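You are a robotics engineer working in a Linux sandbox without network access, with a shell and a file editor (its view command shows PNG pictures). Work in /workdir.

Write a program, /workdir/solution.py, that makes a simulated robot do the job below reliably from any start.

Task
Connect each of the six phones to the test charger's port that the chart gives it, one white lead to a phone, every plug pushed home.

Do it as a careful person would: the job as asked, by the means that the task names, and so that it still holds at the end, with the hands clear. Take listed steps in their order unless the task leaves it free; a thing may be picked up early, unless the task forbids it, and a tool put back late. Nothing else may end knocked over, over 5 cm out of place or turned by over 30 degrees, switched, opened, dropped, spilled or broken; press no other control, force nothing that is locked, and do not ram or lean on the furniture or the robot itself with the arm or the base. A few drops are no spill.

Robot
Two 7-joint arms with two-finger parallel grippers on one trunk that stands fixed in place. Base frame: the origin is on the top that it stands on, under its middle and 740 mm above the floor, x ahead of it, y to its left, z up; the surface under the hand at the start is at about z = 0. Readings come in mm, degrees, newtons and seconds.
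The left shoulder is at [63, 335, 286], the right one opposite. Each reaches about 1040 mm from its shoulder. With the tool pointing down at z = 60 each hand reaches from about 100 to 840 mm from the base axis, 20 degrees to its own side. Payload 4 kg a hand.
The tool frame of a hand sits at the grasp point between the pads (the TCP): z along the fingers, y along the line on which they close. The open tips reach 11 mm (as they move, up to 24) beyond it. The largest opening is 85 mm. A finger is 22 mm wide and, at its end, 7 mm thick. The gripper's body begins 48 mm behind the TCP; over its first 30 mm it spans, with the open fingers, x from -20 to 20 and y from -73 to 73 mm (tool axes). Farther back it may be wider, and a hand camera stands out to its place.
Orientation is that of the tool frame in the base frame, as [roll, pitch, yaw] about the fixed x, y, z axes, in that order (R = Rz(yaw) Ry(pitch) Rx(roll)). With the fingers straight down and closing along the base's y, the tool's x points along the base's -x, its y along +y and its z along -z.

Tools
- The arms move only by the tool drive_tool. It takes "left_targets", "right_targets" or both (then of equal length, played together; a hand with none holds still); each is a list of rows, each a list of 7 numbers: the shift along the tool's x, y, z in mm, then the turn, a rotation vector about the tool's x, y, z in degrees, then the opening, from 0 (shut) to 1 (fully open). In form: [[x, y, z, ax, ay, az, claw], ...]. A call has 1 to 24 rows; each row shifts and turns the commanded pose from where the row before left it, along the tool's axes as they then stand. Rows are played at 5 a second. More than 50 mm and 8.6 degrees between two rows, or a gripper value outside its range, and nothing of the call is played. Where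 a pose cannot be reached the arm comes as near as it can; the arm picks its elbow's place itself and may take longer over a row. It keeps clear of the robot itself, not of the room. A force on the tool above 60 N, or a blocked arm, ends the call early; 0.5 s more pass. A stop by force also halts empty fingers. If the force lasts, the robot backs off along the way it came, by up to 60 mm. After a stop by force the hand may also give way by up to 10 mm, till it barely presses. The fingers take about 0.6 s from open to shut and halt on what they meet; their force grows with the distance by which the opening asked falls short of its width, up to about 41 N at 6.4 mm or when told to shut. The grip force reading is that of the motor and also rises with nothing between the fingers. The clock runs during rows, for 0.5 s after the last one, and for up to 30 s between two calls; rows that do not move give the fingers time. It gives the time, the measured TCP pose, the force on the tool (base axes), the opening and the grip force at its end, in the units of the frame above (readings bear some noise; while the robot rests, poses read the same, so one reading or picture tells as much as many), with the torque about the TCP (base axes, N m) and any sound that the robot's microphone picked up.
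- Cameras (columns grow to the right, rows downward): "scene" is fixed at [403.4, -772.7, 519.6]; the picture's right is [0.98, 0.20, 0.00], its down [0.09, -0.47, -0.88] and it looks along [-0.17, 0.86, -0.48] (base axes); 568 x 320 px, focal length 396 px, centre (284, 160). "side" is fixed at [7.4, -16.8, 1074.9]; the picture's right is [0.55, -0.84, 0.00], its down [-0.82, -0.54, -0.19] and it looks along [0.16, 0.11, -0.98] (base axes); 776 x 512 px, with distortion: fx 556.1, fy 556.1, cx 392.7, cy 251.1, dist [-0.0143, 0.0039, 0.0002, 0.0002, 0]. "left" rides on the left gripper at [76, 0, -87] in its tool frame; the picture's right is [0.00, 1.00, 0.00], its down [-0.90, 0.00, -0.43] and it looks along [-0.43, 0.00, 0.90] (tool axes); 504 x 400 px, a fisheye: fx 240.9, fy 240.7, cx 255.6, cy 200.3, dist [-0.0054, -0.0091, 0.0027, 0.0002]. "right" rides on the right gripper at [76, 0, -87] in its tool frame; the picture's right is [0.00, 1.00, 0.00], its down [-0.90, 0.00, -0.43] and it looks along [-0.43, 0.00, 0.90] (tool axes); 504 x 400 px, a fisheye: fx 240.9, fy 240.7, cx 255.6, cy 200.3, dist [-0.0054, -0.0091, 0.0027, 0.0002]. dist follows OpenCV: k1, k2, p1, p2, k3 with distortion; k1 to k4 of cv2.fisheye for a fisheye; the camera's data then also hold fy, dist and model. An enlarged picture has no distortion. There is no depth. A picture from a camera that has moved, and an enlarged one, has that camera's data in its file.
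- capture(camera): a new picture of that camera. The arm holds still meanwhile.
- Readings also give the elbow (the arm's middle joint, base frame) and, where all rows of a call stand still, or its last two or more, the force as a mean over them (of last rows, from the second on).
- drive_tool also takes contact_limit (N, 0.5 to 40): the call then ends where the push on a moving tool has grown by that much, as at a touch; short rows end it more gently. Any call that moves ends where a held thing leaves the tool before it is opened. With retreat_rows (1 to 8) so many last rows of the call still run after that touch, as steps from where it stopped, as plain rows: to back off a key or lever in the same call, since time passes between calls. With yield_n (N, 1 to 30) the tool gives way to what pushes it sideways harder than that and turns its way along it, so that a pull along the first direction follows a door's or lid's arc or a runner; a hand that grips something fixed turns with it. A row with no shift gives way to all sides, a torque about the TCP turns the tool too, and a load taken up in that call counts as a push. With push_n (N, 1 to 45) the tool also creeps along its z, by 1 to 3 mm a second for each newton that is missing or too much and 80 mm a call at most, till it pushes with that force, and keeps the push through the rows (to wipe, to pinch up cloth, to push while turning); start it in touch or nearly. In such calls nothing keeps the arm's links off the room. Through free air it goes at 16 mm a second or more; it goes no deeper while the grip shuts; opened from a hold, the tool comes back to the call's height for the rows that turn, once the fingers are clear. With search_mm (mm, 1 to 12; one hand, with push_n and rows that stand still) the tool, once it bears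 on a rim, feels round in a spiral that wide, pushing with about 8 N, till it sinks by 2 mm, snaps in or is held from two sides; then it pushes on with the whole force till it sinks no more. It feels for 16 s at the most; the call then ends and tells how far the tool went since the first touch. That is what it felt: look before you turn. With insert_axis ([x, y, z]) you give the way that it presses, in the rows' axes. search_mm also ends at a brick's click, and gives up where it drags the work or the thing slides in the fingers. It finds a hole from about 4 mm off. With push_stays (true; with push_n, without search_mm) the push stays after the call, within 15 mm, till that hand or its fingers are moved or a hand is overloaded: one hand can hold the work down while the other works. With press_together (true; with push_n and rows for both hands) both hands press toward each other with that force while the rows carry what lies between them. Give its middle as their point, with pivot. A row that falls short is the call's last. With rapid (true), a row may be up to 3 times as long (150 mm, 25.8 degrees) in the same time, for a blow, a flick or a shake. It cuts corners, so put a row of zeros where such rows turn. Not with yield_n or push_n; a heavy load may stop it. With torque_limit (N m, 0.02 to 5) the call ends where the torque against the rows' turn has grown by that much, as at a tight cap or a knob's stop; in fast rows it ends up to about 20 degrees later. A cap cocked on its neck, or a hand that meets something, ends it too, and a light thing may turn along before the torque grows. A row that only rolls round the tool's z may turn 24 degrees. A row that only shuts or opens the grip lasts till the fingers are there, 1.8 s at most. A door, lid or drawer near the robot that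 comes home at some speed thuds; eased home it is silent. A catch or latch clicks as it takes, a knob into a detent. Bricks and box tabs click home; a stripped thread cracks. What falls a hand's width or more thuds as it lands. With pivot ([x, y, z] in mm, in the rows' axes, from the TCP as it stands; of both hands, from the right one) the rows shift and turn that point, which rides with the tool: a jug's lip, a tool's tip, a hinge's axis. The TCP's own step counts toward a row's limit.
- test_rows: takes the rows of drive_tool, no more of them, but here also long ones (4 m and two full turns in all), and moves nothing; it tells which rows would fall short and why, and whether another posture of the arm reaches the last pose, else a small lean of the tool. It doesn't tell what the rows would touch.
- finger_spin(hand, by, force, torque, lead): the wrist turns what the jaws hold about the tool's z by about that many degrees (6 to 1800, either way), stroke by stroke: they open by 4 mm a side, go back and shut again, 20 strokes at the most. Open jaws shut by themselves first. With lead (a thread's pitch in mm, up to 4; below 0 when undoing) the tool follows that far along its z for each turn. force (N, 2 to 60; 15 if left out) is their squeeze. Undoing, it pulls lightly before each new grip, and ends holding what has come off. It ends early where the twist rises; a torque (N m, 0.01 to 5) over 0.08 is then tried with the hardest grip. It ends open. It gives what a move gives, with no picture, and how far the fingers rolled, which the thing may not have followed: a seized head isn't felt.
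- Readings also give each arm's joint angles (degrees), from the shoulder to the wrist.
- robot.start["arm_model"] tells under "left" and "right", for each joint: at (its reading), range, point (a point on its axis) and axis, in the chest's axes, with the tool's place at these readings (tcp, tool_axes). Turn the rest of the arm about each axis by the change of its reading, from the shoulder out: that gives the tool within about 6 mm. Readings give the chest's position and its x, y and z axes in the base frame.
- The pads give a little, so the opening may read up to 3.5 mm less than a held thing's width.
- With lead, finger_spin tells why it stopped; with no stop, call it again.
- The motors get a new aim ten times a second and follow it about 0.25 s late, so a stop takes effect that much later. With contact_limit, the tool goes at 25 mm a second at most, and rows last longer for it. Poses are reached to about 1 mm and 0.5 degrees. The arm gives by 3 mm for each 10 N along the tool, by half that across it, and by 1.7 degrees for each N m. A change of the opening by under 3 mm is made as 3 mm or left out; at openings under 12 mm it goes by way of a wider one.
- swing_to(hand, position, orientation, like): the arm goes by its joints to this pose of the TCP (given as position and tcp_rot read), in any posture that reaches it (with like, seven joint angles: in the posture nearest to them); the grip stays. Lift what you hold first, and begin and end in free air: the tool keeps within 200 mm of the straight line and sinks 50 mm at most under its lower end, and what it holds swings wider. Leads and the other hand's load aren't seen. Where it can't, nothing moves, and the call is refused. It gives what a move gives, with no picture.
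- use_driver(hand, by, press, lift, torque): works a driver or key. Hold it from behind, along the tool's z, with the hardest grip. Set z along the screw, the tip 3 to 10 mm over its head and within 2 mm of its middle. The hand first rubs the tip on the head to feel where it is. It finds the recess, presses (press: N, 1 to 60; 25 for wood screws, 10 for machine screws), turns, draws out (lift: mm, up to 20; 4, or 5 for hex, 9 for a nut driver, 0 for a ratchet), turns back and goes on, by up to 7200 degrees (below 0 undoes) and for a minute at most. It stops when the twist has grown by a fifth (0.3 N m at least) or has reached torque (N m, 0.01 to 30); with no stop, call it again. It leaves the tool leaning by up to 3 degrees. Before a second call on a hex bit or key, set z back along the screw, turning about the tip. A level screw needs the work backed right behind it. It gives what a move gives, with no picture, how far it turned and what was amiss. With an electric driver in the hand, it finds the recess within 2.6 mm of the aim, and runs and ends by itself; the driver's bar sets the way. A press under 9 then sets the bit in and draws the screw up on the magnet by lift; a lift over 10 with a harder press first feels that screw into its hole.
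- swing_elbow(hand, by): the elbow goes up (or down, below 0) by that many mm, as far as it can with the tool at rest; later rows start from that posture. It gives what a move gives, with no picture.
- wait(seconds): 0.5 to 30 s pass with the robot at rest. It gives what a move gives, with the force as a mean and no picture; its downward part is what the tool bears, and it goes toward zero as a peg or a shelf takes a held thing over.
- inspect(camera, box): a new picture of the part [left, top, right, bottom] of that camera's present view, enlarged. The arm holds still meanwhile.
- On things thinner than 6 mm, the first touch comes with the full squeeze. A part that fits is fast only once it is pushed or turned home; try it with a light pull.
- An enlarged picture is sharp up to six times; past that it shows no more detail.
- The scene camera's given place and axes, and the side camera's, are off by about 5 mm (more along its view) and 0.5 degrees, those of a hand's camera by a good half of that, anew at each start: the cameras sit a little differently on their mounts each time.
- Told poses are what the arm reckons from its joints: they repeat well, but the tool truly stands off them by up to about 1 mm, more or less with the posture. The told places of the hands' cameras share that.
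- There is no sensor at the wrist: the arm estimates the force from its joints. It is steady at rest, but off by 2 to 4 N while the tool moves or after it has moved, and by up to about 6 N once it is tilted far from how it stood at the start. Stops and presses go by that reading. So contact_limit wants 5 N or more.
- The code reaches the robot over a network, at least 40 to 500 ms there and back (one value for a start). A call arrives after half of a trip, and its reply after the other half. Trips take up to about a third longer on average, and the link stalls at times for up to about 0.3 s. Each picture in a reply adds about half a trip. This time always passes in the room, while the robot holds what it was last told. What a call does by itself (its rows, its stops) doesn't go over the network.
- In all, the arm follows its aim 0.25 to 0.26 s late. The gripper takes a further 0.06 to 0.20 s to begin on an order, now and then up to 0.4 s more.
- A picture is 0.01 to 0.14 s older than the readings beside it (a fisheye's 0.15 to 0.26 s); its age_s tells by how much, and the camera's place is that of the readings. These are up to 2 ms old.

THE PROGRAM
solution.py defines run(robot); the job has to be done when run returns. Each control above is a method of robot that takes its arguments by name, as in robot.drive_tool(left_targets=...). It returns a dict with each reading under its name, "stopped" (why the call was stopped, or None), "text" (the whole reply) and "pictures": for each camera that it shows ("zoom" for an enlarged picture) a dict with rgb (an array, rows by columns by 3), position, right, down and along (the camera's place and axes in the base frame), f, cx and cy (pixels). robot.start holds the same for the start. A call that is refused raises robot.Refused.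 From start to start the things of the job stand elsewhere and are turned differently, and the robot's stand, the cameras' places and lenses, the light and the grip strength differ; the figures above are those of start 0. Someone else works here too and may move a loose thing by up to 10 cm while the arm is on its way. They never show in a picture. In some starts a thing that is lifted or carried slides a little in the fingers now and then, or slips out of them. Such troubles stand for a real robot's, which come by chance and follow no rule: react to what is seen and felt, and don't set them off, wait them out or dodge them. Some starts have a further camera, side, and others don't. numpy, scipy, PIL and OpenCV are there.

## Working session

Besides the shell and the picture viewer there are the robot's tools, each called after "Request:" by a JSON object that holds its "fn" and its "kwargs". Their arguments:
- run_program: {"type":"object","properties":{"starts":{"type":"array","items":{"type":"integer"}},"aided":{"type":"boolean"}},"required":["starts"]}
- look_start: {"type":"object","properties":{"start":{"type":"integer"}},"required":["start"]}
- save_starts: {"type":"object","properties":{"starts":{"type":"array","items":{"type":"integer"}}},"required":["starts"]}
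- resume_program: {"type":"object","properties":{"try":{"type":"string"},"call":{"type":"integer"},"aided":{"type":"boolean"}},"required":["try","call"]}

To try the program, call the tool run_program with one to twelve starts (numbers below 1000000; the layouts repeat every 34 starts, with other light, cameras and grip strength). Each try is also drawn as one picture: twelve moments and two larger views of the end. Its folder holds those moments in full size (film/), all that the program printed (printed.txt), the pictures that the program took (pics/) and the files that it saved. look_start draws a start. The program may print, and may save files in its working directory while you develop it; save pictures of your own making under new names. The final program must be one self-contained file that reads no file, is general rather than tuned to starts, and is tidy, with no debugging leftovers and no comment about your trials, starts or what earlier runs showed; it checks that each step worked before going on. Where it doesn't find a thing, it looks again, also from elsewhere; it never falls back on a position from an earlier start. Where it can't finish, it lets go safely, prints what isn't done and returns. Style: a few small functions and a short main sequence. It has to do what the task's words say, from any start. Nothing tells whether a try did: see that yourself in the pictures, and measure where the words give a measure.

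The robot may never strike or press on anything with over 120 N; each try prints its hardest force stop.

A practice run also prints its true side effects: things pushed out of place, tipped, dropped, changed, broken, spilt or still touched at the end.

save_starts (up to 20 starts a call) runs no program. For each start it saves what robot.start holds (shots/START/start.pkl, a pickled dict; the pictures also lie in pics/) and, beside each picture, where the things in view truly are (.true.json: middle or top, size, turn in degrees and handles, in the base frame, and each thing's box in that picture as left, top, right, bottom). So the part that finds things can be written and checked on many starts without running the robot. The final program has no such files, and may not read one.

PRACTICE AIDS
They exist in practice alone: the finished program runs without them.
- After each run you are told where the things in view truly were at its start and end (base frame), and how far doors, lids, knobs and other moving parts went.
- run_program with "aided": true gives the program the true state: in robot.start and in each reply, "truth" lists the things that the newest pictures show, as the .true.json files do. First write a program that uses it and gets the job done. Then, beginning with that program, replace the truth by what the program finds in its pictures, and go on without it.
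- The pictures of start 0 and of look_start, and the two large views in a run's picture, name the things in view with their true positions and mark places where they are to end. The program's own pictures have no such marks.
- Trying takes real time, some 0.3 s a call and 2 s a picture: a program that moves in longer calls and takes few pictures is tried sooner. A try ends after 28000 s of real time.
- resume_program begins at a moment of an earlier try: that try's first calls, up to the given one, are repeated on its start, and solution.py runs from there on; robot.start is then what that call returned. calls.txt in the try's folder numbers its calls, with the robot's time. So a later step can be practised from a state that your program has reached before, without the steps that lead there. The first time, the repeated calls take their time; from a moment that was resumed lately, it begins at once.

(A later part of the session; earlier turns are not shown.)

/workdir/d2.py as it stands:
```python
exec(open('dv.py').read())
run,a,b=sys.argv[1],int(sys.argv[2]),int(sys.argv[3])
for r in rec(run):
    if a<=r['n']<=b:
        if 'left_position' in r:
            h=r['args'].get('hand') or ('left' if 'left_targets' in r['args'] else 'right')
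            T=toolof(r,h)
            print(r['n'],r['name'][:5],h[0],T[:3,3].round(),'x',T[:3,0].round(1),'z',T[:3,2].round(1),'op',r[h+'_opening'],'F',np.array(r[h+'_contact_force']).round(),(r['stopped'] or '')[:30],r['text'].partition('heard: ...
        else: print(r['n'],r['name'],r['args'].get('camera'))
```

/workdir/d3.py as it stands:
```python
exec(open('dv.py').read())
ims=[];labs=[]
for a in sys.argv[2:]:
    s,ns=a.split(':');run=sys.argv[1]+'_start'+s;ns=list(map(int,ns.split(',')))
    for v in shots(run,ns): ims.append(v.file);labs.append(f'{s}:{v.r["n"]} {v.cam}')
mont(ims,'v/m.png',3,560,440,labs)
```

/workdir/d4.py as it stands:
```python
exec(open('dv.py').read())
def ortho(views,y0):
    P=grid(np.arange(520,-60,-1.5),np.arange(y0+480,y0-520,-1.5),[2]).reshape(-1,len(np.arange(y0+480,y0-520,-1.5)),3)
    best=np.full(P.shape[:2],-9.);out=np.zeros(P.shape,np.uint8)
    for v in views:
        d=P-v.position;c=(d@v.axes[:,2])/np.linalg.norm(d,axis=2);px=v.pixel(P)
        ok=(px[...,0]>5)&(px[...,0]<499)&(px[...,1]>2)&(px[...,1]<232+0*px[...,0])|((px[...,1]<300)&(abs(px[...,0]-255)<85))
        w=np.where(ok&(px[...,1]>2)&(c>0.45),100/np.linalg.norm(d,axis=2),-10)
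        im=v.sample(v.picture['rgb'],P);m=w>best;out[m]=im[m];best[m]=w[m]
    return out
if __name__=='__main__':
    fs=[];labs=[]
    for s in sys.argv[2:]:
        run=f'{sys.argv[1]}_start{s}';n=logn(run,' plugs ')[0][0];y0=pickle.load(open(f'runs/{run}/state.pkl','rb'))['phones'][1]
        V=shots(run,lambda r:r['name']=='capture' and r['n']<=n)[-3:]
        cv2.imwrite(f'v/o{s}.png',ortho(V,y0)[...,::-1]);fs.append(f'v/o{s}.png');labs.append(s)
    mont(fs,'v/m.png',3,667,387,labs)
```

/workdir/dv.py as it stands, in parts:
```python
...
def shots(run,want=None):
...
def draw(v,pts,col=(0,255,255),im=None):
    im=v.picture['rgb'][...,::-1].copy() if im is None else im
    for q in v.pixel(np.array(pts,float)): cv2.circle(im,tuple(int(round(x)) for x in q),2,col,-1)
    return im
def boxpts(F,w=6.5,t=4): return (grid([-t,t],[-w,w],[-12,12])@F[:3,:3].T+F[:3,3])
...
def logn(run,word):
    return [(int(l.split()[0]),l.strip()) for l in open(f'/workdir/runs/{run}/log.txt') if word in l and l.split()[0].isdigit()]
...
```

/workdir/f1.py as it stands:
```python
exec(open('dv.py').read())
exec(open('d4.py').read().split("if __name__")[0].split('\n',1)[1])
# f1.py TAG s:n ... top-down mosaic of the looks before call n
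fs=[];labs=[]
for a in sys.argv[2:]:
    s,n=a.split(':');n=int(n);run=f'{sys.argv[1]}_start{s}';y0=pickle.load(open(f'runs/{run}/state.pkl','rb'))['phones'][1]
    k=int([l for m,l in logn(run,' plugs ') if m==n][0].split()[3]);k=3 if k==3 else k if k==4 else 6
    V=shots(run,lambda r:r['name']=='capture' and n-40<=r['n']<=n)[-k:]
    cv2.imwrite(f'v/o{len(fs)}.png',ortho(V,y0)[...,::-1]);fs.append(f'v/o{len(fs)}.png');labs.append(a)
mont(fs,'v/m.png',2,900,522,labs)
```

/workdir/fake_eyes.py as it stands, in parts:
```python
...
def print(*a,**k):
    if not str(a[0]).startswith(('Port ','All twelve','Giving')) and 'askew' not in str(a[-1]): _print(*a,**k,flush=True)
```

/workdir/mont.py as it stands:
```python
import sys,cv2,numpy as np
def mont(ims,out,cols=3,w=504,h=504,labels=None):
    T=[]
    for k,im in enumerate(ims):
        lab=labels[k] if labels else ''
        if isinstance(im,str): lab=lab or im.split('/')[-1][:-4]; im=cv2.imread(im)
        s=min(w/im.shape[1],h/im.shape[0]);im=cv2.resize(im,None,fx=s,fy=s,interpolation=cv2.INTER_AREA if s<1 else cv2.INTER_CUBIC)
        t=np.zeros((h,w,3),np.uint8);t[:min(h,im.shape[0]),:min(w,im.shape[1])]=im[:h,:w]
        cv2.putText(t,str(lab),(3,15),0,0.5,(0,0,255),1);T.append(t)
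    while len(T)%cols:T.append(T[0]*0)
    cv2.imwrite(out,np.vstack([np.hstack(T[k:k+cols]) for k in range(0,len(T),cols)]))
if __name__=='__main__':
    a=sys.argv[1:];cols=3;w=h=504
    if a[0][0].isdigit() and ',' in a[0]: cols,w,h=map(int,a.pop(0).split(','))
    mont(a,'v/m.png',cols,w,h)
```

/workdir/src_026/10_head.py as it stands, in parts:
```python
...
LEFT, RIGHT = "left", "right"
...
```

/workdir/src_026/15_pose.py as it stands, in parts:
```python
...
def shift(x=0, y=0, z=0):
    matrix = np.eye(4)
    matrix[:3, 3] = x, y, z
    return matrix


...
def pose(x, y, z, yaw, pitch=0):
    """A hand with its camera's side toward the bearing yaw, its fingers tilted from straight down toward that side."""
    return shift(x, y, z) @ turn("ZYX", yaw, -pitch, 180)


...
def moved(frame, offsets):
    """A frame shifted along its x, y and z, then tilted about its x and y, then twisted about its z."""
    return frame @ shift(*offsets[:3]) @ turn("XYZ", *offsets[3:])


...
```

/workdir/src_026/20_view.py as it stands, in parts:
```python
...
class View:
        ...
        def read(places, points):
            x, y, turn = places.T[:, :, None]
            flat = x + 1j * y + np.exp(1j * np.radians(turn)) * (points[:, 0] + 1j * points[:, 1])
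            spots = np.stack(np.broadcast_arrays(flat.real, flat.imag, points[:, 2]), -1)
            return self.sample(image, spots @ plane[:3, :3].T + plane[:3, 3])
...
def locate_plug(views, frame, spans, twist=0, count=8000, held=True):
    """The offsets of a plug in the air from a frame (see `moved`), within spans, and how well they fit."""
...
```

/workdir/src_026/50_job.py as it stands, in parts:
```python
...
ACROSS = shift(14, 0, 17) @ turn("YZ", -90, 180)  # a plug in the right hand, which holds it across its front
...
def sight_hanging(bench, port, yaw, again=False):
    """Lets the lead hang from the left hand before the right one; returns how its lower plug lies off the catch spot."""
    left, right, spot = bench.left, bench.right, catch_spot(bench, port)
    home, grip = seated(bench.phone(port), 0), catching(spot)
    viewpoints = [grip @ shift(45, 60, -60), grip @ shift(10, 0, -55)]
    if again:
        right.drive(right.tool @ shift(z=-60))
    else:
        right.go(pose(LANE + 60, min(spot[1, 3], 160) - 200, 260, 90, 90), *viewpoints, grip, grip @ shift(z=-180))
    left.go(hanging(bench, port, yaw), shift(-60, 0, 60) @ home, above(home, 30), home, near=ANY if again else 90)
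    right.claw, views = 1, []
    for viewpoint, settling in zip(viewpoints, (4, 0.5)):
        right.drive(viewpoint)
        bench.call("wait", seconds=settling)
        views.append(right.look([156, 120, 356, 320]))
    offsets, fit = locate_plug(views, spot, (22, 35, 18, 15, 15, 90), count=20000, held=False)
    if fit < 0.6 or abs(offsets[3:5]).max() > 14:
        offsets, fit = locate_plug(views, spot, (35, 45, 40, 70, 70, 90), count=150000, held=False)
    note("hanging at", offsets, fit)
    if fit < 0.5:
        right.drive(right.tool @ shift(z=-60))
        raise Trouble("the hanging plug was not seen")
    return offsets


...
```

```bash
cd /workdir && python3 d3.py 026 19:196,259,262,600,621,758 13:495,526,582 && cp v/m.png v/m1.png && python3 f1.py 026 19:191 19:596 19:774; bash lg2.sh 026_start19 0 190 330 | grep -E "plugs|pick"; cat src/30_arm.py
```

```text
 16 54 plugs 3 ([344.0 173.0 -77.0] [309.0 161.0 -78.0] [312.0 84.0 -64.0] [276.0 62.0 -62.0] [181.0 140.0 233.0] [211.0 109.0 231.0] [211.0 -91.0 105.0] [252.0 -92.0 77.0] [171.0 -168.0 113.0] [210.0 -162.0 114.0])
 20 74 pick [344.3 173.0 -76.7] ([343.9 173.7 -76.2]) (0 right 14 0 0 0) [0.00 -0.00 -0.00]
102 265 plugs 3 ([312.0 84.0 -64.0] [276.0 62.0 -61.0] [181.0 140.0 233.0] [211.0 109.0 231.0] [211.0 -90.0 106.0] [253.0 -91.0 76.0] [171.0 -168.0 113.0] [210.0 -162.0 114.0])
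106 280 pick [211.4 109.4 231.3] ([212.1 107.8 231.8]) (0 right 14 0 0 0) [-0.00 -0.00 0.00]


# ---------------------------------------------------------------- postures

UPPER_ARM, FOREARM, HAND = 421, 314.5, 309.5
SHOULDER = {LEFT: np.array([60, 335, 286]), RIGHT: np.array([60, -335, 286])}
SENSE = {LEFT: np.array([-1, 1, 1, 1, 1, 1, 1]), RIGHT: np.array([1, 1, -1, 1, -1, 1, -1])}
JOINT_LIMITS = np.array([175, 126, 175, 145, 175, 117, 175])
JOINT_MARGINS = np.array([10, 10, 10, 2, 10, 6, 10])
# Balls (x, y, z, radius) in the tool frame that enclose the wrist, the hand and its camera.
HAND_BALLS = np.array([[0, 0, -255, 47], [0, 0, -200, 47], [0, 0, -150, 47], [0, 0, -105, 45], [-30, 0, -100, 27],
                       [50, 0, -98, 27], [78, 0, -98, 27], [0, 45, -68, 20], [0, -45, -68, 20], [0, 0, -25, 22],
                       [0, 12, 5, 12], [0, -12, 5, 12]])


def chain(side, joints):
    """For postures in rows: the joints' places and axes, and the tool's place and axes."""
    place, axes = np.tile(SHOULDER[side], (len(joints), 1)), np.tile(np.eye(3), (len(joints), 1, 1))
    places, hinges = [], []
    for joint, length in enumerate((0, 0, UPPER_ARM, 0, FOREARM, 0, HAND)):
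        hinge = np.eye(3)[2 - joint % 2] * SENSE[side][joint]
        places.append(place)
        hinges.append(axes @ hinge)
        axes = axes @ Rotation.from_rotvec(joints[:, joint, None] * hinge, degrees=True).as_matrix()
        place = place + length * axes[:, :, 2]
    return np.stack(places, 1), np.stack(hinges, 1), place, axes * [-1, -1, 1]


def postures(side, goal):
    """Joint angles that put the tool at a pose, for all the places of the elbow."""
    wrist = goal[:3, 3] - HAND * goal[:3, 2] - SHOULDER[side]
    reach = np.linalg.norm(wrist)
    if not UPPER_ARM - FOREARM < reach < UPPER_ARM + FOREARM:
        return np.zeros((0, 7))
    along = (UPPER_ARM ** 2 + reach ** 2 - FOREARM ** 2) / (2 * reach)
    up = np.cross(np.cross(wrist, [0, 0, 1]), wrist)
    up *= np.sqrt(UPPER_ARM ** 2 - along ** 2) / np.linalg.norm(up)
    swivels = Rotation.from_rotvec(np.outer(np.arange(-88, 90, 5), wrist / reach), degrees=True)
    upper = (wrist * along / reach + swivels.apply(up)) / UPPER_ARM
    lower = (wrist - upper * UPPER_ARM) / FOREARM
    bend = np.arccos(upper[0] @ lower[0])
    hinge = np.cross(upper, lower) / np.sin(bend)
    frames = [Rotation.from_matrix(np.stack([np.cross(hinge, link), hinge, link], -1)) for link in (upper, lower)]
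    last = frames[1].inv() * Rotation.from_matrix(goal[:3, :3] * [-1, -1, 1])
    angles = np.degrees(np.c_[frames[0].as_euler("ZYZ"), np.full(len(upper), bend), last.as_euler("ZYZ")])
    for first in (0, 4):
        flipped = angles.copy()
        flipped[:, first:first + 3] = angles[:, first:first + 3] * [1, -1, 1] + [180, 0, 180]
        angles = np.vstack([angles, flipped])
    angles = (angles * SENSE[side] + 180) % 360 - 180
    return angles[(abs(angles) < JOINT_LIMITS - JOINT_MARGINS).all(1)]


def follow(side, joints, goal):
    """Where postures come to when the tool takes a short step to a pose, moving the joints least."""
    for _ in range(3):
        places, hinges, place, axes = chain(side, joints)
        error = np.c_[goal[:3, 3] - place, 1000 * Rotation.from_matrix(goal[:3, :3] @ axes.swapaxes(1, 2)).as_rotvec()]
        rates = np.concatenate([np.cross(hinges, place[:, None] - places), 1000 * hinges], 2)
        change = rates @ np.linalg.solve(rates.swapaxes(1, 2) @ rates + 10 * np.eye(6), error[..., None])
        joints = joints + np.degrees(change[..., 0])
    return joints, (np.linalg.norm(error, axis=1) < 3) & (abs(joints) < JOINT_LIMITS - JOINT_MARGINS).all(1)


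def balls(side, joints):
    """For postures in rows, the middles of balls that enclose the arm; and their radii."""
    places, _, place, axes = chain(side, joints)
    links = [places[:, a] + (places[:, b] - places[:, a]) * part for a, b in ((0, 3), (3, 4)) for part in np.arange(2, 9) / 8]
    hand = place[:, None] + HAND_BALLS[:, :3] @ axes.swapaxes(1, 2)
    return np.concatenate([np.stack(links, 1), hand], 1), np.r_[np.full(len(links), 52), HAND_BALLS[:, 3]]


def base(side):
    return np.linspace(SHOULDER[side] * [1, 1, 0], SHOULDER[side], 6)


def furniture(phones, ports):
    """Boxes (lowest corner, highest corner) that the arms have to keep out of."""
    (x, y), far = phones[:2], 3000
    return np.array([
        [[-far, -far, -far], [far, far, -20]],  # table
        [[-far, y + 475, -far], [far, far, far]],  # left wall
        [[-far, -far, -far], [-190, far, far]],  # behind the robot
        [[x + 270, -far, -far], [far, far, far]],  # front wall
        [[x + 80, y - 280, 0], [far, y + 280, 150]], [[x + 150, y - 280, 0], [far, y + 280, 275]],  # chart
        [[x + 20, -far, 0], [far, y - 280, 130]],  # bottles and cards
        [[x - 255, y - 660, 0], [x + 20, y - 410, 33]],  # caddy
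        [[x - 6, y - 235, 0], [x + 6, y + 235, PHONE_TOP]], [[x - 18, y - 245, 0], [x + 18, y + 245, 45]],  # rack
        [[-100, -28, 0], [85, 28, 75]], [[-100, -30, 0], [10, 30, 1100]],  # the camera's pole
        *([port - [35, 31, CHARGER_TOP], port + [35, 31, 0]] for port in ports)])


def arch(port, phone):
    """The box round a finished cord, which rises from its sockets and bows to the left."""
    return [np.minimum(port, phone) - [60, 30, CHARGER_TOP], np.maximum(port, phone) + [40, 90, 90]]


def box_gaps(boxes, middles, radii):
    outside = np.maximum(boxes[:, 0] - middles[:, :, None], middles[:, :, None] - boxes[:, 1])
    return np.linalg.norm(np.maximum(outside, 0), axis=3).min(2, initial=np.inf) - radii


class Planner:
    """Finds ways for an arm: out of the furniture, off the other arm's balls, and as far as can be clear of arches."""

    def __init__(self, side, joints, boxes, arches, others, farthest):
        self.side, self.joints, self.farthest = side, joints, farthest
        self.boxes, self.arches, self.others = boxes, arches, others

    def gaps(self, joints):
        middles, radii = balls(self.side, joints)
        apart = np.linalg.norm(middles[:, :, None] - self.others[:, :3], axis=3) - self.others[:, 3]
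        trunk = np.concatenate([middles[:, :4], np.tile(base(self.side), (len(joints), 1, 1))], 1)
        own = np.linalg.norm(middles[:, -12:, None] - trunk[:, None], axis=3).min(2) - 50 - radii[-12:]
        return np.c_[own, box_gaps(self.boxes, middles, radii), apart.min(2) - radii]

    def snarl(self, joints):
        return crowding(np.maximum(box_gaps(self.arches, *balls(self.side, joints)), 0))

    def starts(self, goals, starts=None):
        """Postures for the first goal from which the tool can go straight on through the rest, and their costs."""
        starts = ends = postures(self.side, goals[0]) if starts is None else starts
        costs = np.zeros((len(starts), 2))
        for step in steps(goals[0], goals):
            if not len(starts):
                break
            ends, reached = follow(self.side, ends, step)
            gaps = self.gaps(ends)[:, :-8]  # the hands themselves may meet
            strain = 2 * np.maximum(abs(ends) - JOINT_LIMITS + 25, 0).sum(1)
            costs = np.maximum(costs, np.c_[crowding(gaps) + strain, self.snarl(ends)])
            starts, ends, costs = (part[reached & (gaps.min(1) > 0)] for part in (starts, ends, costs))
        return starts, costs.sum(1)

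    def swing_costs(self, vias, ends, room):
        """The costs of swings by the joints through one posture to another, for those in rows that leave enough room."""
        here, there = chain(self.side, self.joints[None])[2], chain(self.side, ends)[2]
        costs, closest = 0, np.minimum(np.minimum(self.gaps(self.joints[None]), self.gaps(ends)) - 3, room)
        for part in np.linspace(0.05, 0.95, 19):
            between = vias + (self.joints - vias) * max(1 - 2 * part, 0) + (ends - vias) * max(2 * part - 1, 0)
            tools, gaps = chain(self.side, between)[2], self.gaps(between)
            astray = np.linalg.norm(tools - here - (there - here) * part, axis=1)
            sunk = np.maximum(np.minimum(here, there) - tools, 0)[:, 2]
            beyond = np.maximum(tools[:, 0] - self.farthest, 0)
            costs += crowding(gaps) + self.snarl(between) + (astray / 40) ** 2 + (sunk / 15) ** 2 + (beyond / 8) ** 2
            costs[(gaps < closest)[:, :-8].any(1)] = np.inf
        return costs / 8 + (abs(vias - self.joints).max(1) + abs(ends - vias).max(1)) / 5

    def route(self, goals, attempt):
        """Postures to swing through to the first goal, or none; later attempts take more and more of a detour."""
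        ends, costs = self.starts(goals)
        if not len(ends):
            return []
        costs += abs(ends[:, 0:6:2]).sum(1) / 4 - chain(self.side, ends)[0][:, 3, 2] / 5
        random, order = np.random.default_rng(attempt), np.argsort(costs + abs(ends - self.joints).max(1) / 5)
        tried = np.r_[order[:0 if attempt else 60], random.choice(order[:20 * attempt + 20], 250)]
        detours = random.normal(size=(len(tried), 7)) * np.r_[[0] * (len(tried) - 250), np.linspace(5 * attempt + 5, 45, 250)][:, None]
        vias = np.clip((self.joints + ends[tried]) / 2 + detours, 3 - JOINT_LIMITS, JOINT_LIMITS - 3)
        costs = costs[tried] + self.swing_costs(vias, ends[tried], 25 - 7 * attempt) + 15 * detours.any(1)
        best = costs.argmin()
        if np.isinf(costs[best]):
            return []
        if detours[best].any():
            return self.stages(self.joints, vias[best]) + self.stages(vias[best], ends[tried[best]])
        return self.stages(self.joints, ends[tried[best]])

    def stages(self, start, end):
        """Cuts a swing into parts, each of which keeps the tool near a straight line."""
        tools = chain(self.side, np.linspace(start, end, 13))[2]
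        astray = np.linalg.norm(tools - np.linspace(tools[0], tools[-1], 13), axis=1).max()
        if astray < 160 and tools[:, 2].min() > tools[[0, -1], 2].min() - 35:
            return [end]
        return self.stages(start, (start + end) / 2) + self.stages((start + end) / 2, end)


def crowding(gaps):
    return 60 * np.exp(-gaps / 20).sum(1)


def obstacle(side, joints):
    """Balls (x, y, z, radius) that enclose an arm: six for its base, then the rest."""
    middles, radii = balls(side, joints[None])
    return np.c_[np.vstack([base(side), middles[0]]), np.r_[[48] * 6, radii]]


def within_reach(side, goal):
    """The goal, with the hand leaning out from the shoulder if it is far away."""
    wrist = goal[:3, 3] - HAND * goal[:3, 2] - SHOULDER[side]
    bearing, lean = np.degrees(np.arctan2(wrist[1], wrist[0])), np.clip((np.linalg.norm(wrist) - 600) / 5, 0, 30)
    return shift(*goal[:3, 3]) @ turn("ZYZ", bearing, -lean, -bearing) @ shift(*-goal[:3, 3]) @ goal
```

View /workdir/v/m1.png

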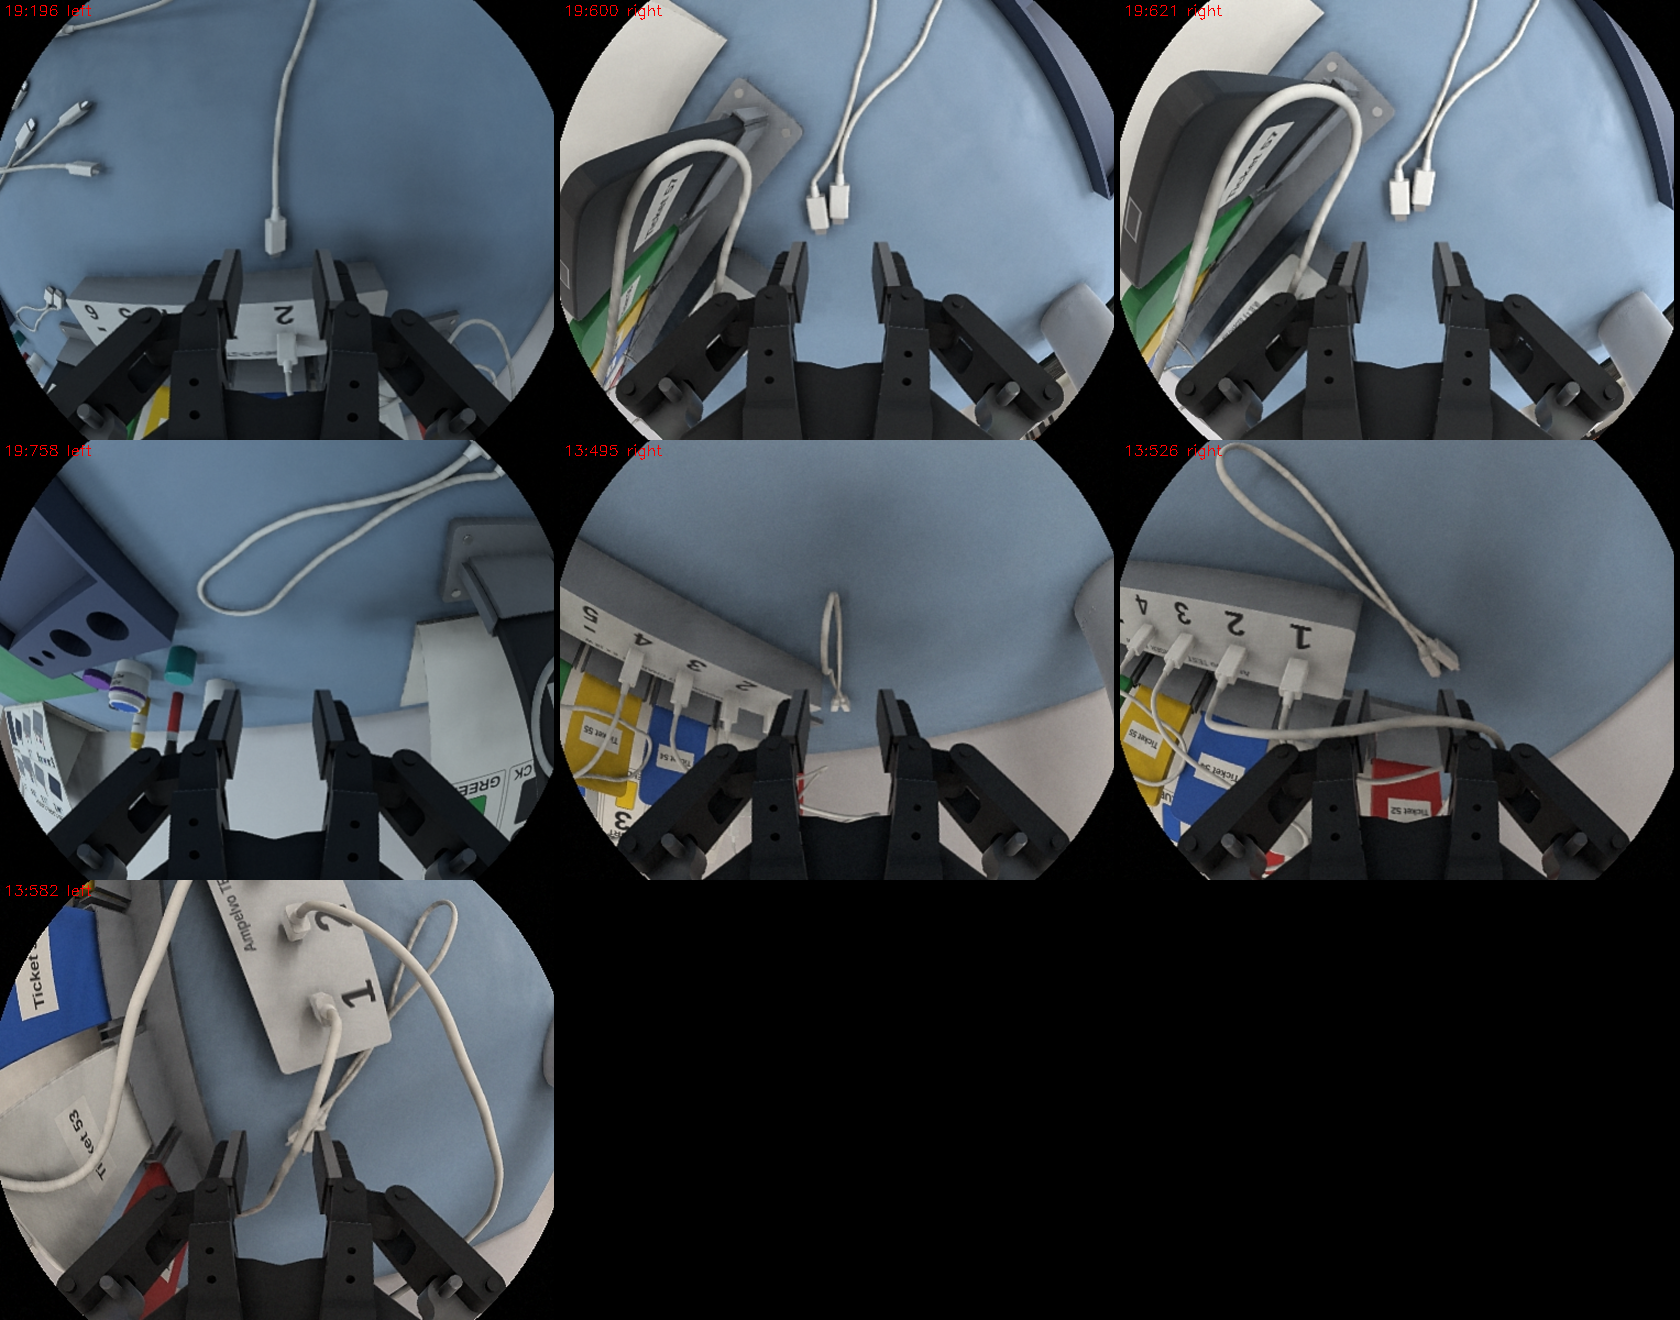

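View /workdir/v/m.png

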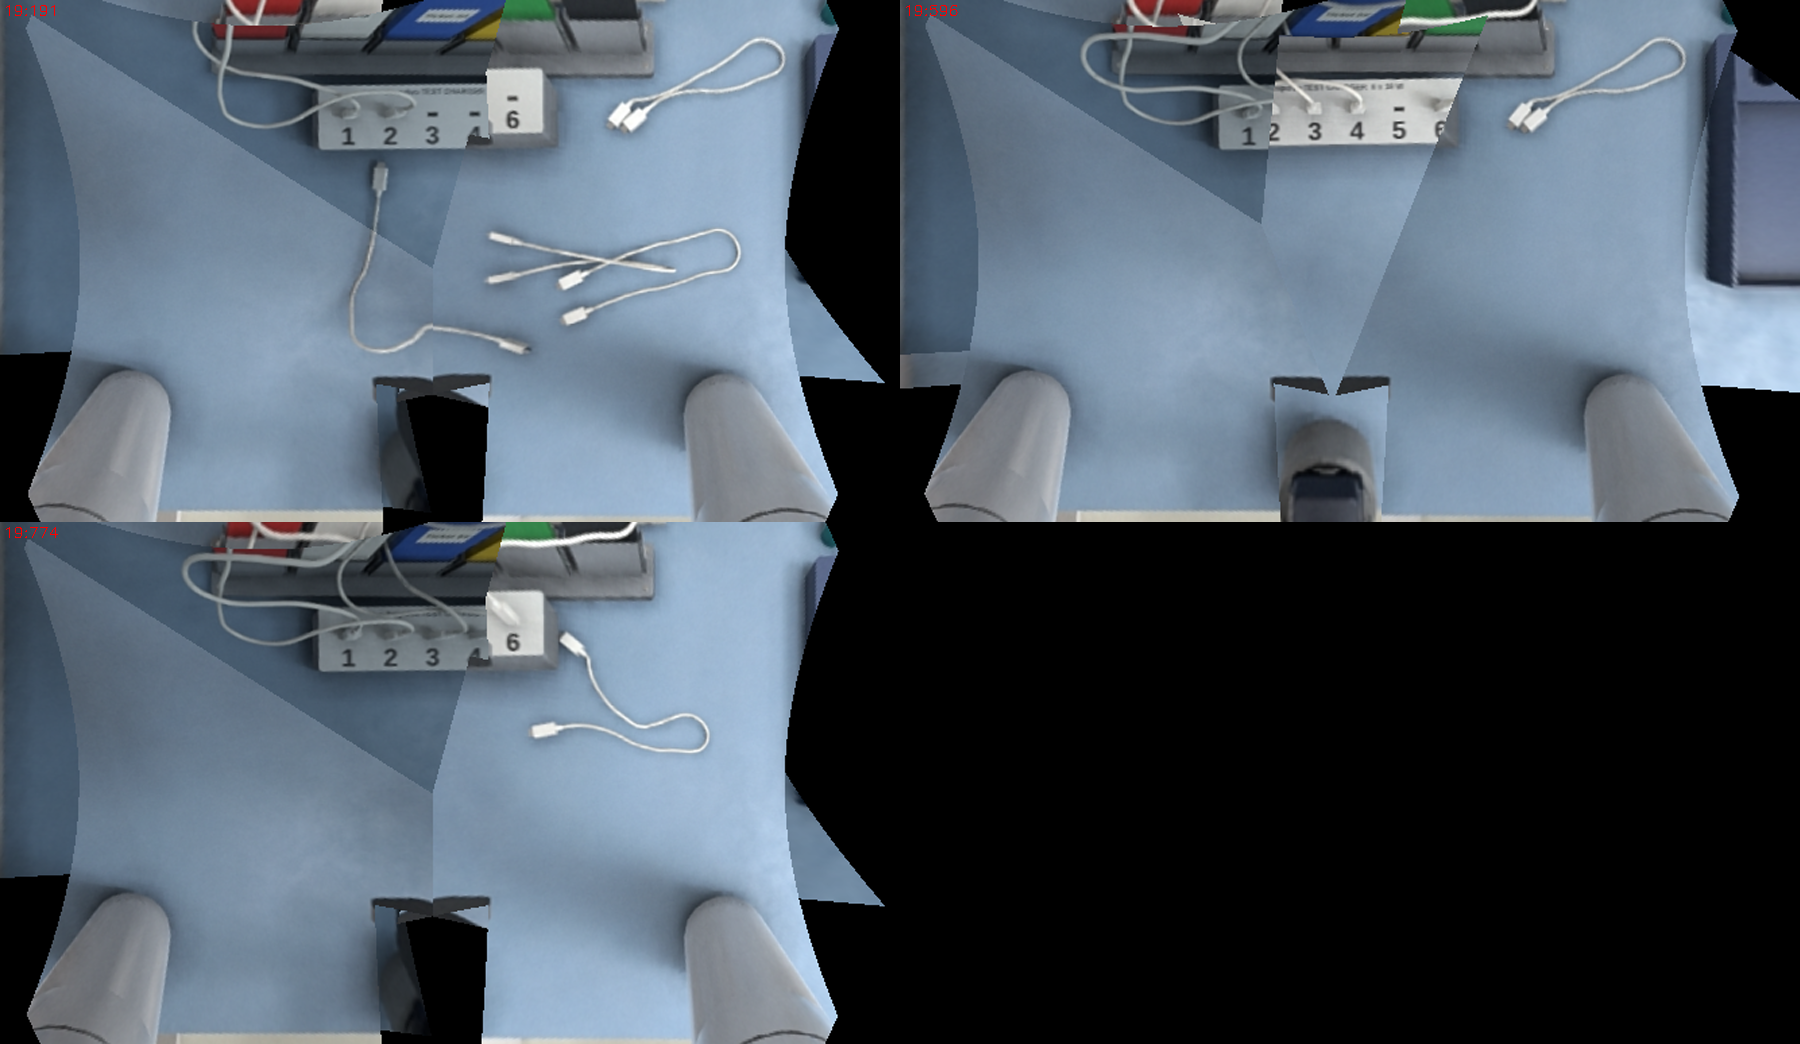

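```bash
cd /workdir && grep -n " plugs " runs/024_start2/log.txt | sed -n '6,7p' | cut -c1-100; grep -n " plugs " runs/024_start7/log.txt | sed -n '6,7p' | cut -c1-100; cat > g3.py <<'E'
exec(open('dv.py').read())
exec(open('d4.py').read().split("if __name__")[0].split('\n',1)[1])
# all lifts: which other leads moved by > 60 mm (from the plug lists)
import re
tot=0
for run in sorted(glob.glob('runs/02[1346]_start*')):
    run=run[5:]
    try: L=logn(run,' plugs ')
    except Exception: continue
    prev=None;out=[]
    for n,l in L:
        P=np.array([[float(x) for x in m.split()] for m in re.findall(r'\[([^\]]*)\]',l)]).reshape(-1,3)
        if prev is not None and len(prev):
            gone=sum(1 for p in prev if not len(P) or np.linalg.norm(P[:,:2]-p[:2],axis=1).min()>60)
            out.append(f'{len(P)}' + ('*' if gone>2 else ''))
        else: out.append(str(len(P)))
        prev=P
    print(run,' '.join(out[:12]))
E
python3 g3.py
```

```text
223:574  1194 plugs 5 ()
226:598  1267 plugs 5 ()
182:481  1130 plugs 3 ([235.0 -115.0 96.0] [194.0 -120.0 98.0] [211.0 186.0 23.0])
224:588  1358 plugs 5 ([496.0 -45.0 -137.0])
021_start0 13 10 8 7 7 4
021_start10 12 11
021_start11 12 10 8 6 4 4 2 2
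021_start12 12 10
021_start13 12 11 9 8 6 4
021_start15 12 10 8 6 4 2
021_start18 12 10 8 6 4 2
021_start2 12 10 8 6 4* 3
021_start25 12 12 10 8 6 4* 2 2
021_start3 12 10 8 6 6 4 2 2
021_start7 11 9 8
021_start9 13 12 9* 6* 4 2* 3 3 4 2 2 1
023_start12 
024_start10 12 11 10 6* 6 4 2 2
024_start12 12 10 8 6 6 4*
024_start13 12 9* 7 5 3 1 1
024_start19 10 8 6* 4 2 2 1 1 2 2 1 1
024_start2 12 10 8 6 4 0* 0 0 0 0 0 0
024_start20 11 9 8 5 3 2
024_start21 12 10 8 6 4 2
024_start22 12 11 8 6* 4 6
024_start23 12 11 10 8 4* 3
024_start24 12 10 8 6 5 3
024_start7 11 9 7 7 5 3 1* 1 2 2 1 2
024_start9 12 10 8 6 4 2*
026_start12 12 12 10 8 6 4 2
026_start13 12 8* 6 4 2 0 0 0 0 0 1 0
026_start19 10 8 6 8 4* 2 2 2 2 2 2 1
026_start22 12 10 8 6 4 2
026_start26 12 11 8* 6 4 2
026_start27 12 12 10 8 6 4 2
026_start28 12 10 8 6 6 4 2
026_start29 12 12 10 8 7 6 3
026_start30 11 10 8 7 5 4
026_start31 13 11 9 8 7
026_start32 12 10 8 6 4 2
026_start33 12 10 8 6 2* 2
```

```bash
cd /workdir && python3 d2.py 026_start13 403 422 | grep -v -E "inspect|wait"; grep -h "hanging at" runs/026_start*/log.txt | awk '{n=$1; if (n-p==8) print prev " ==> " $0; p=n; prev=$0}' | sed 's/hanging at//g; s/  */ /g' | cut -c1-130
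```

```text
403 swing r [ 343. -102.  245.] x [-0.1  1.   0.3] z [ 0.5  0.3 -0.8] op 34.0 F [-0. -2. -0.]  
404 swing r [ 325. -166.  259.] x [-0.  0.  1.] z [ 0.  1. -0.] op 34.0 F [ 1.  1. -1.]  
405 swing l [305.  34. 470.] x [1.  0.  0.1] z [ 0.1 -0.1 -1. ] op 13.1 F [ 2.  1. -0.]  
406 drive r [324. -43. 156.] x [ 0. -0.  1.] z [-0.  1.  0.] op 85.1 F [-1.  2. -3.]  
409 drive r [265. -37. 122.] x [0. 0. 1.] z [ 0.  1. -0.] op 85.1 F [ 1.  2. -2.]  
412 drive r [265. -98. 121.] x [0. 0. 1.] z [ 0.  1. -0.] op 85.1 F [ 1. -0. -1.]  
413 drive l [283.  70. 470.] x [0.5 0.9 0. ] z [ 0. -0. -1.] op 13.1 F [ 3. -2. -0.]  
414 drive r [326. -42. 156.] x [ 0. -0.  1.] z [0. 1. 0.] op 85.1 F [-1.  1. -1.]  
417 drive r [264. -38. 121.] x [-0.  0.  1.] z [ 0.  1. -0.] op 85.1 F [-0.  1. -3.]  
420 drive r [263.  23. 110.] x [ 0. -0.  1.] z [0. 1. 0.] op 33.6 F [ 1.  2. -1.]  
421 drive r [263.  23. 110.] x [0. 0. 1.] z [-0.  1. -0.] op 14.7 F [ 1.  2. -1.]  
422 drive r [262.  23. 111.] x [ 0. -0.  1.] z [-0.  1.  0.] op 14.7 F [ 0.  0. -1.]  
418 1122 [2.7 -20.5 5.3 3.3 0.36 52.4] 0.87 ==> 426 1138 [-7.1 -15.6 -2.4 4.5 0.17 2.7] 0.84
531 1378 [-3.1 -12.2 8.7 3.5 1.50 39.6] 0.84 ==> 539 1393 [-8.1 -9.3 4.6 3.3 1.8 6.9] 0.84
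141 351 [-9.7 -15.6 -6.8 0.42 -1.02 81.9] 0.83 ==> 149 364 [1.06 -4.6 -6.0 2.9 0.70 -77.1] 0.85
411 965 [-2.0 -5.6 0.95 0.31 -0.99 62.1] 0.83 ==> 419 978 [-2.3 -5.4 0.46 1.7 -1.7 62.3] 0.82
317 837 [15.0 -14.9 1.42 -0.49 -3.0 51.2] 0.82 ==> 325 850 [-4.0 -19.2 -3.1 -0.98 -0.25 2.2] 0.79
427 1056 [17.4 -20.8 4.7 0.48 2.5 -71.1] 0.83 ==> 435 1070 [28.1 9.0 6.4 -0.78 -0.43 -10.1] 0.87
523 1276 [6.2 -19.0 3.0 2.4 1.04 40.9] 0.84 ==> 531 1288 [-0.13 -18.5 -0.64 3.7 1.8 5.5] 0.82
801 2176 [3.1 -19.1 -3.0 0.45 -15.5 83.0] 0.83 ==> 809 2194 [-16.3 -11.6 -11.9 -13.3 -5.7 15.4] 0.78
 54 172 [11.6 -22.4 -10.6 2.0 1.03 60.1] 0.72 ==> 62 185 [-11.6 -22.2 -10.2 0.77 1.00 -2.2] 0.75
501 1214 [14.4 3.6 -0.94 11.0 -25.8 -68.6] 0.76 ==> 509 1234 [7.7 15.5 2.0 26.8 -3.3 -9.5] 0.66
 53 167 [9.5 -21.3 -11.1 2.7 0.32 51.8] 0.67 ==> 61 180 [-9.5 -21.4 -11.8 3.1 0.14 3.0] 0.66
518 1202 [4.1 -18.1 1.8 2.6 0.66 38.8] 0.82 ==> 526 1214 [-1.34 -19.0 -0.15 2.2 1.33 6.0] 0.82
324 862 [-2.3 -17.3 6.0 -0.28 -4.5 44.8] 0.83 ==> 332 876 [-6.9 -10.6 2.6 -1.8 -1.47 3.8] 0.82
420 1084 [5.0 -20.2 3.9 1.8 0.93 48.7] 0.84 ==> 428 1098 [-5.0 -17.4 -1.23 2.3 1.22 6.4] 0.82
343 784 [-2.7 -14.6 3.8 1.7 -0.58 41.3] 0.80 ==> 351 796 [-2.7 -14.5 3.8 1.40 -0.45 40.8] 0.79
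454 1035 [4.0 -15.9 3.7 -0.33 -0.79 63.8] 0.85 ==> 462 1048 [-15.1 -10.0 -5.9 0.60 0.57 2.5] 0.83
577 1286 [14.3 -23.8 0.22 1.8 -0.34 68.1] 0.84 ==> 585 1298 [-15.8 -23.2 -11.1 2.5 -0.25 9.6] 0.84
 42 136 [-1.6 -14.3 -8.5 -7.6 -16.5 67.9] 0.70 ==> 50 156 [-13.8 -6.7 -7.1 -15.5 1.22 -5.4] 0.75
148 416 [2.2 -14.9 -10.7 0.75 -0.63 41.5] 0.70 ==> 156 431 [-8.0 -13.2 -10.2 0.54 -0.55 -2.2] 0.76
388 984 [0.34 -6.5 -8.3 19.1 -6.3 -53.3] 0.76 ==> 396 1004 [2.5 -2.6 -6.8 16.6 9.0 -6.2] 0.79
305 794 [-1.16 -14.6 3.2 0.86 -0.45 37.9] 0.83 ==> 313 808 [-0.87 -14.6 2.9 0.84 -0.02 36.7] 0.84
525 1303 [12.0 -19.1 2.2 1.9 0.61 74.8] 0.84 ==> 533 1318 [-16.2 -18.7 -9.7 3.2 0.43 9.0] 0.79
349 908 [5.9 -13.4 5.9 -0.61 -0.70 42.1] 0.84 ==> 357 923 [-7.5 -13.7 2.8 0.08 0.64 1.6] 0.85
445 1153 [4.6 -16.5 2.4 2.6 -1.39 40.3] 0.86 ==> 453 1170 [0.01 -14.3 0.25 2.2 -1.10 4.4] 0.85
```

```bash
cd /workdir && cat > g4.py <<'E'
exec(open('dv.py').read())
ims=[];labs=[]
for run,n in [('026_start31',427),('026_start31',438),('026_start31',449),('026_start31',481),('026_start19',260),('026_start19',271),('026_start19',282)]:
    V=shots(run,[n,n+3]); T=V[1].T[RIGHT]
    grip=T@np.linalg.inv(shift(10,0,-55)); sp=(grip@ACROSS)[:3,3]
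    spot=shift(*sp)@pose(0,0,0,0)
    for count in (150000,600000):
        t=time.time();o,f=locate_plug(V,spot,(80,90,55,50,50,90),count=count,held=False)
        print(run,n,sp.round(),count,o.round(),round(f,2),round(time.time()-t))
    for v in V:
        cv2.imwrite(f'v/o{len(ims)}.png',draw(v,boxpts(moved(spot,o)),(0,0,255)));ims.append(f'v/o{len(ims)}.png');labs.append(f'{run[-2:]}:{n} {f:.2f}')
mont(ims,'v/m.png',5,340,340,labs)
E
python3 g4.py
```

```text
026_start31 427 [265. -84. 126.] 150000 [ 18. -72.  -0. -21.  13. -86.] 0.78 6
026_start31 427 [265. -84. 126.] 600000 [ 19. -72.  -0. -22.  13. -84.] 0.78 22
026_start31 438 [265. -84. 126.] 150000 [ 52.  46.  -7.  -3. -21.  30.] 0.73 4
026_start31 438 [265. -84. 126.] 600000 [ 52.  46.  -6.  -4. -22.  30.] 0.73 18
026_start31 449 [265. -85. 125.] 150000 [ 63. -14.  -2. -22.  -6. -27.] 0.78 5
026_start31 449 [265. -85. 125.] 600000 [ 63. -14.  -2. -24.  -6. -23.] 0.78 16
026_start31 481 [266. -84. 125.] 150000 [ 18. -66.  -1. -21.  13. -85.] 0.79 4
026_start31 481 [266. -84. 125.] 600000 [ 18. -67.  -1. -21.  13.  90.] 0.78 15
026_start19 260 [265. -70. 125.] 150000 [80. 90. -7. 50.  5. 86.] 0.47 4
026_start19 260 [265. -70. 125.] 600000 [-60.  87.  -8.  48.  32.  90.] 0.37 14
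026_start19 271 [266. -70. 126.] 150000 [80. 89. -6. 50.  5. 87.] 0.53 4
026_start19 271 [266. -70. 126.] 600000 [79. 83.  4. 43.  6. -4.] 0.51 15
026_start19 282 [265. -69. 125.] 150000 [-56.  90.  -8.  46.   6. -83.] 0.41 4
026_start19 282 [265. -69. 125.] 600000 [-56.  90.  -9.  46.   6. -83.] 0.41 16
```

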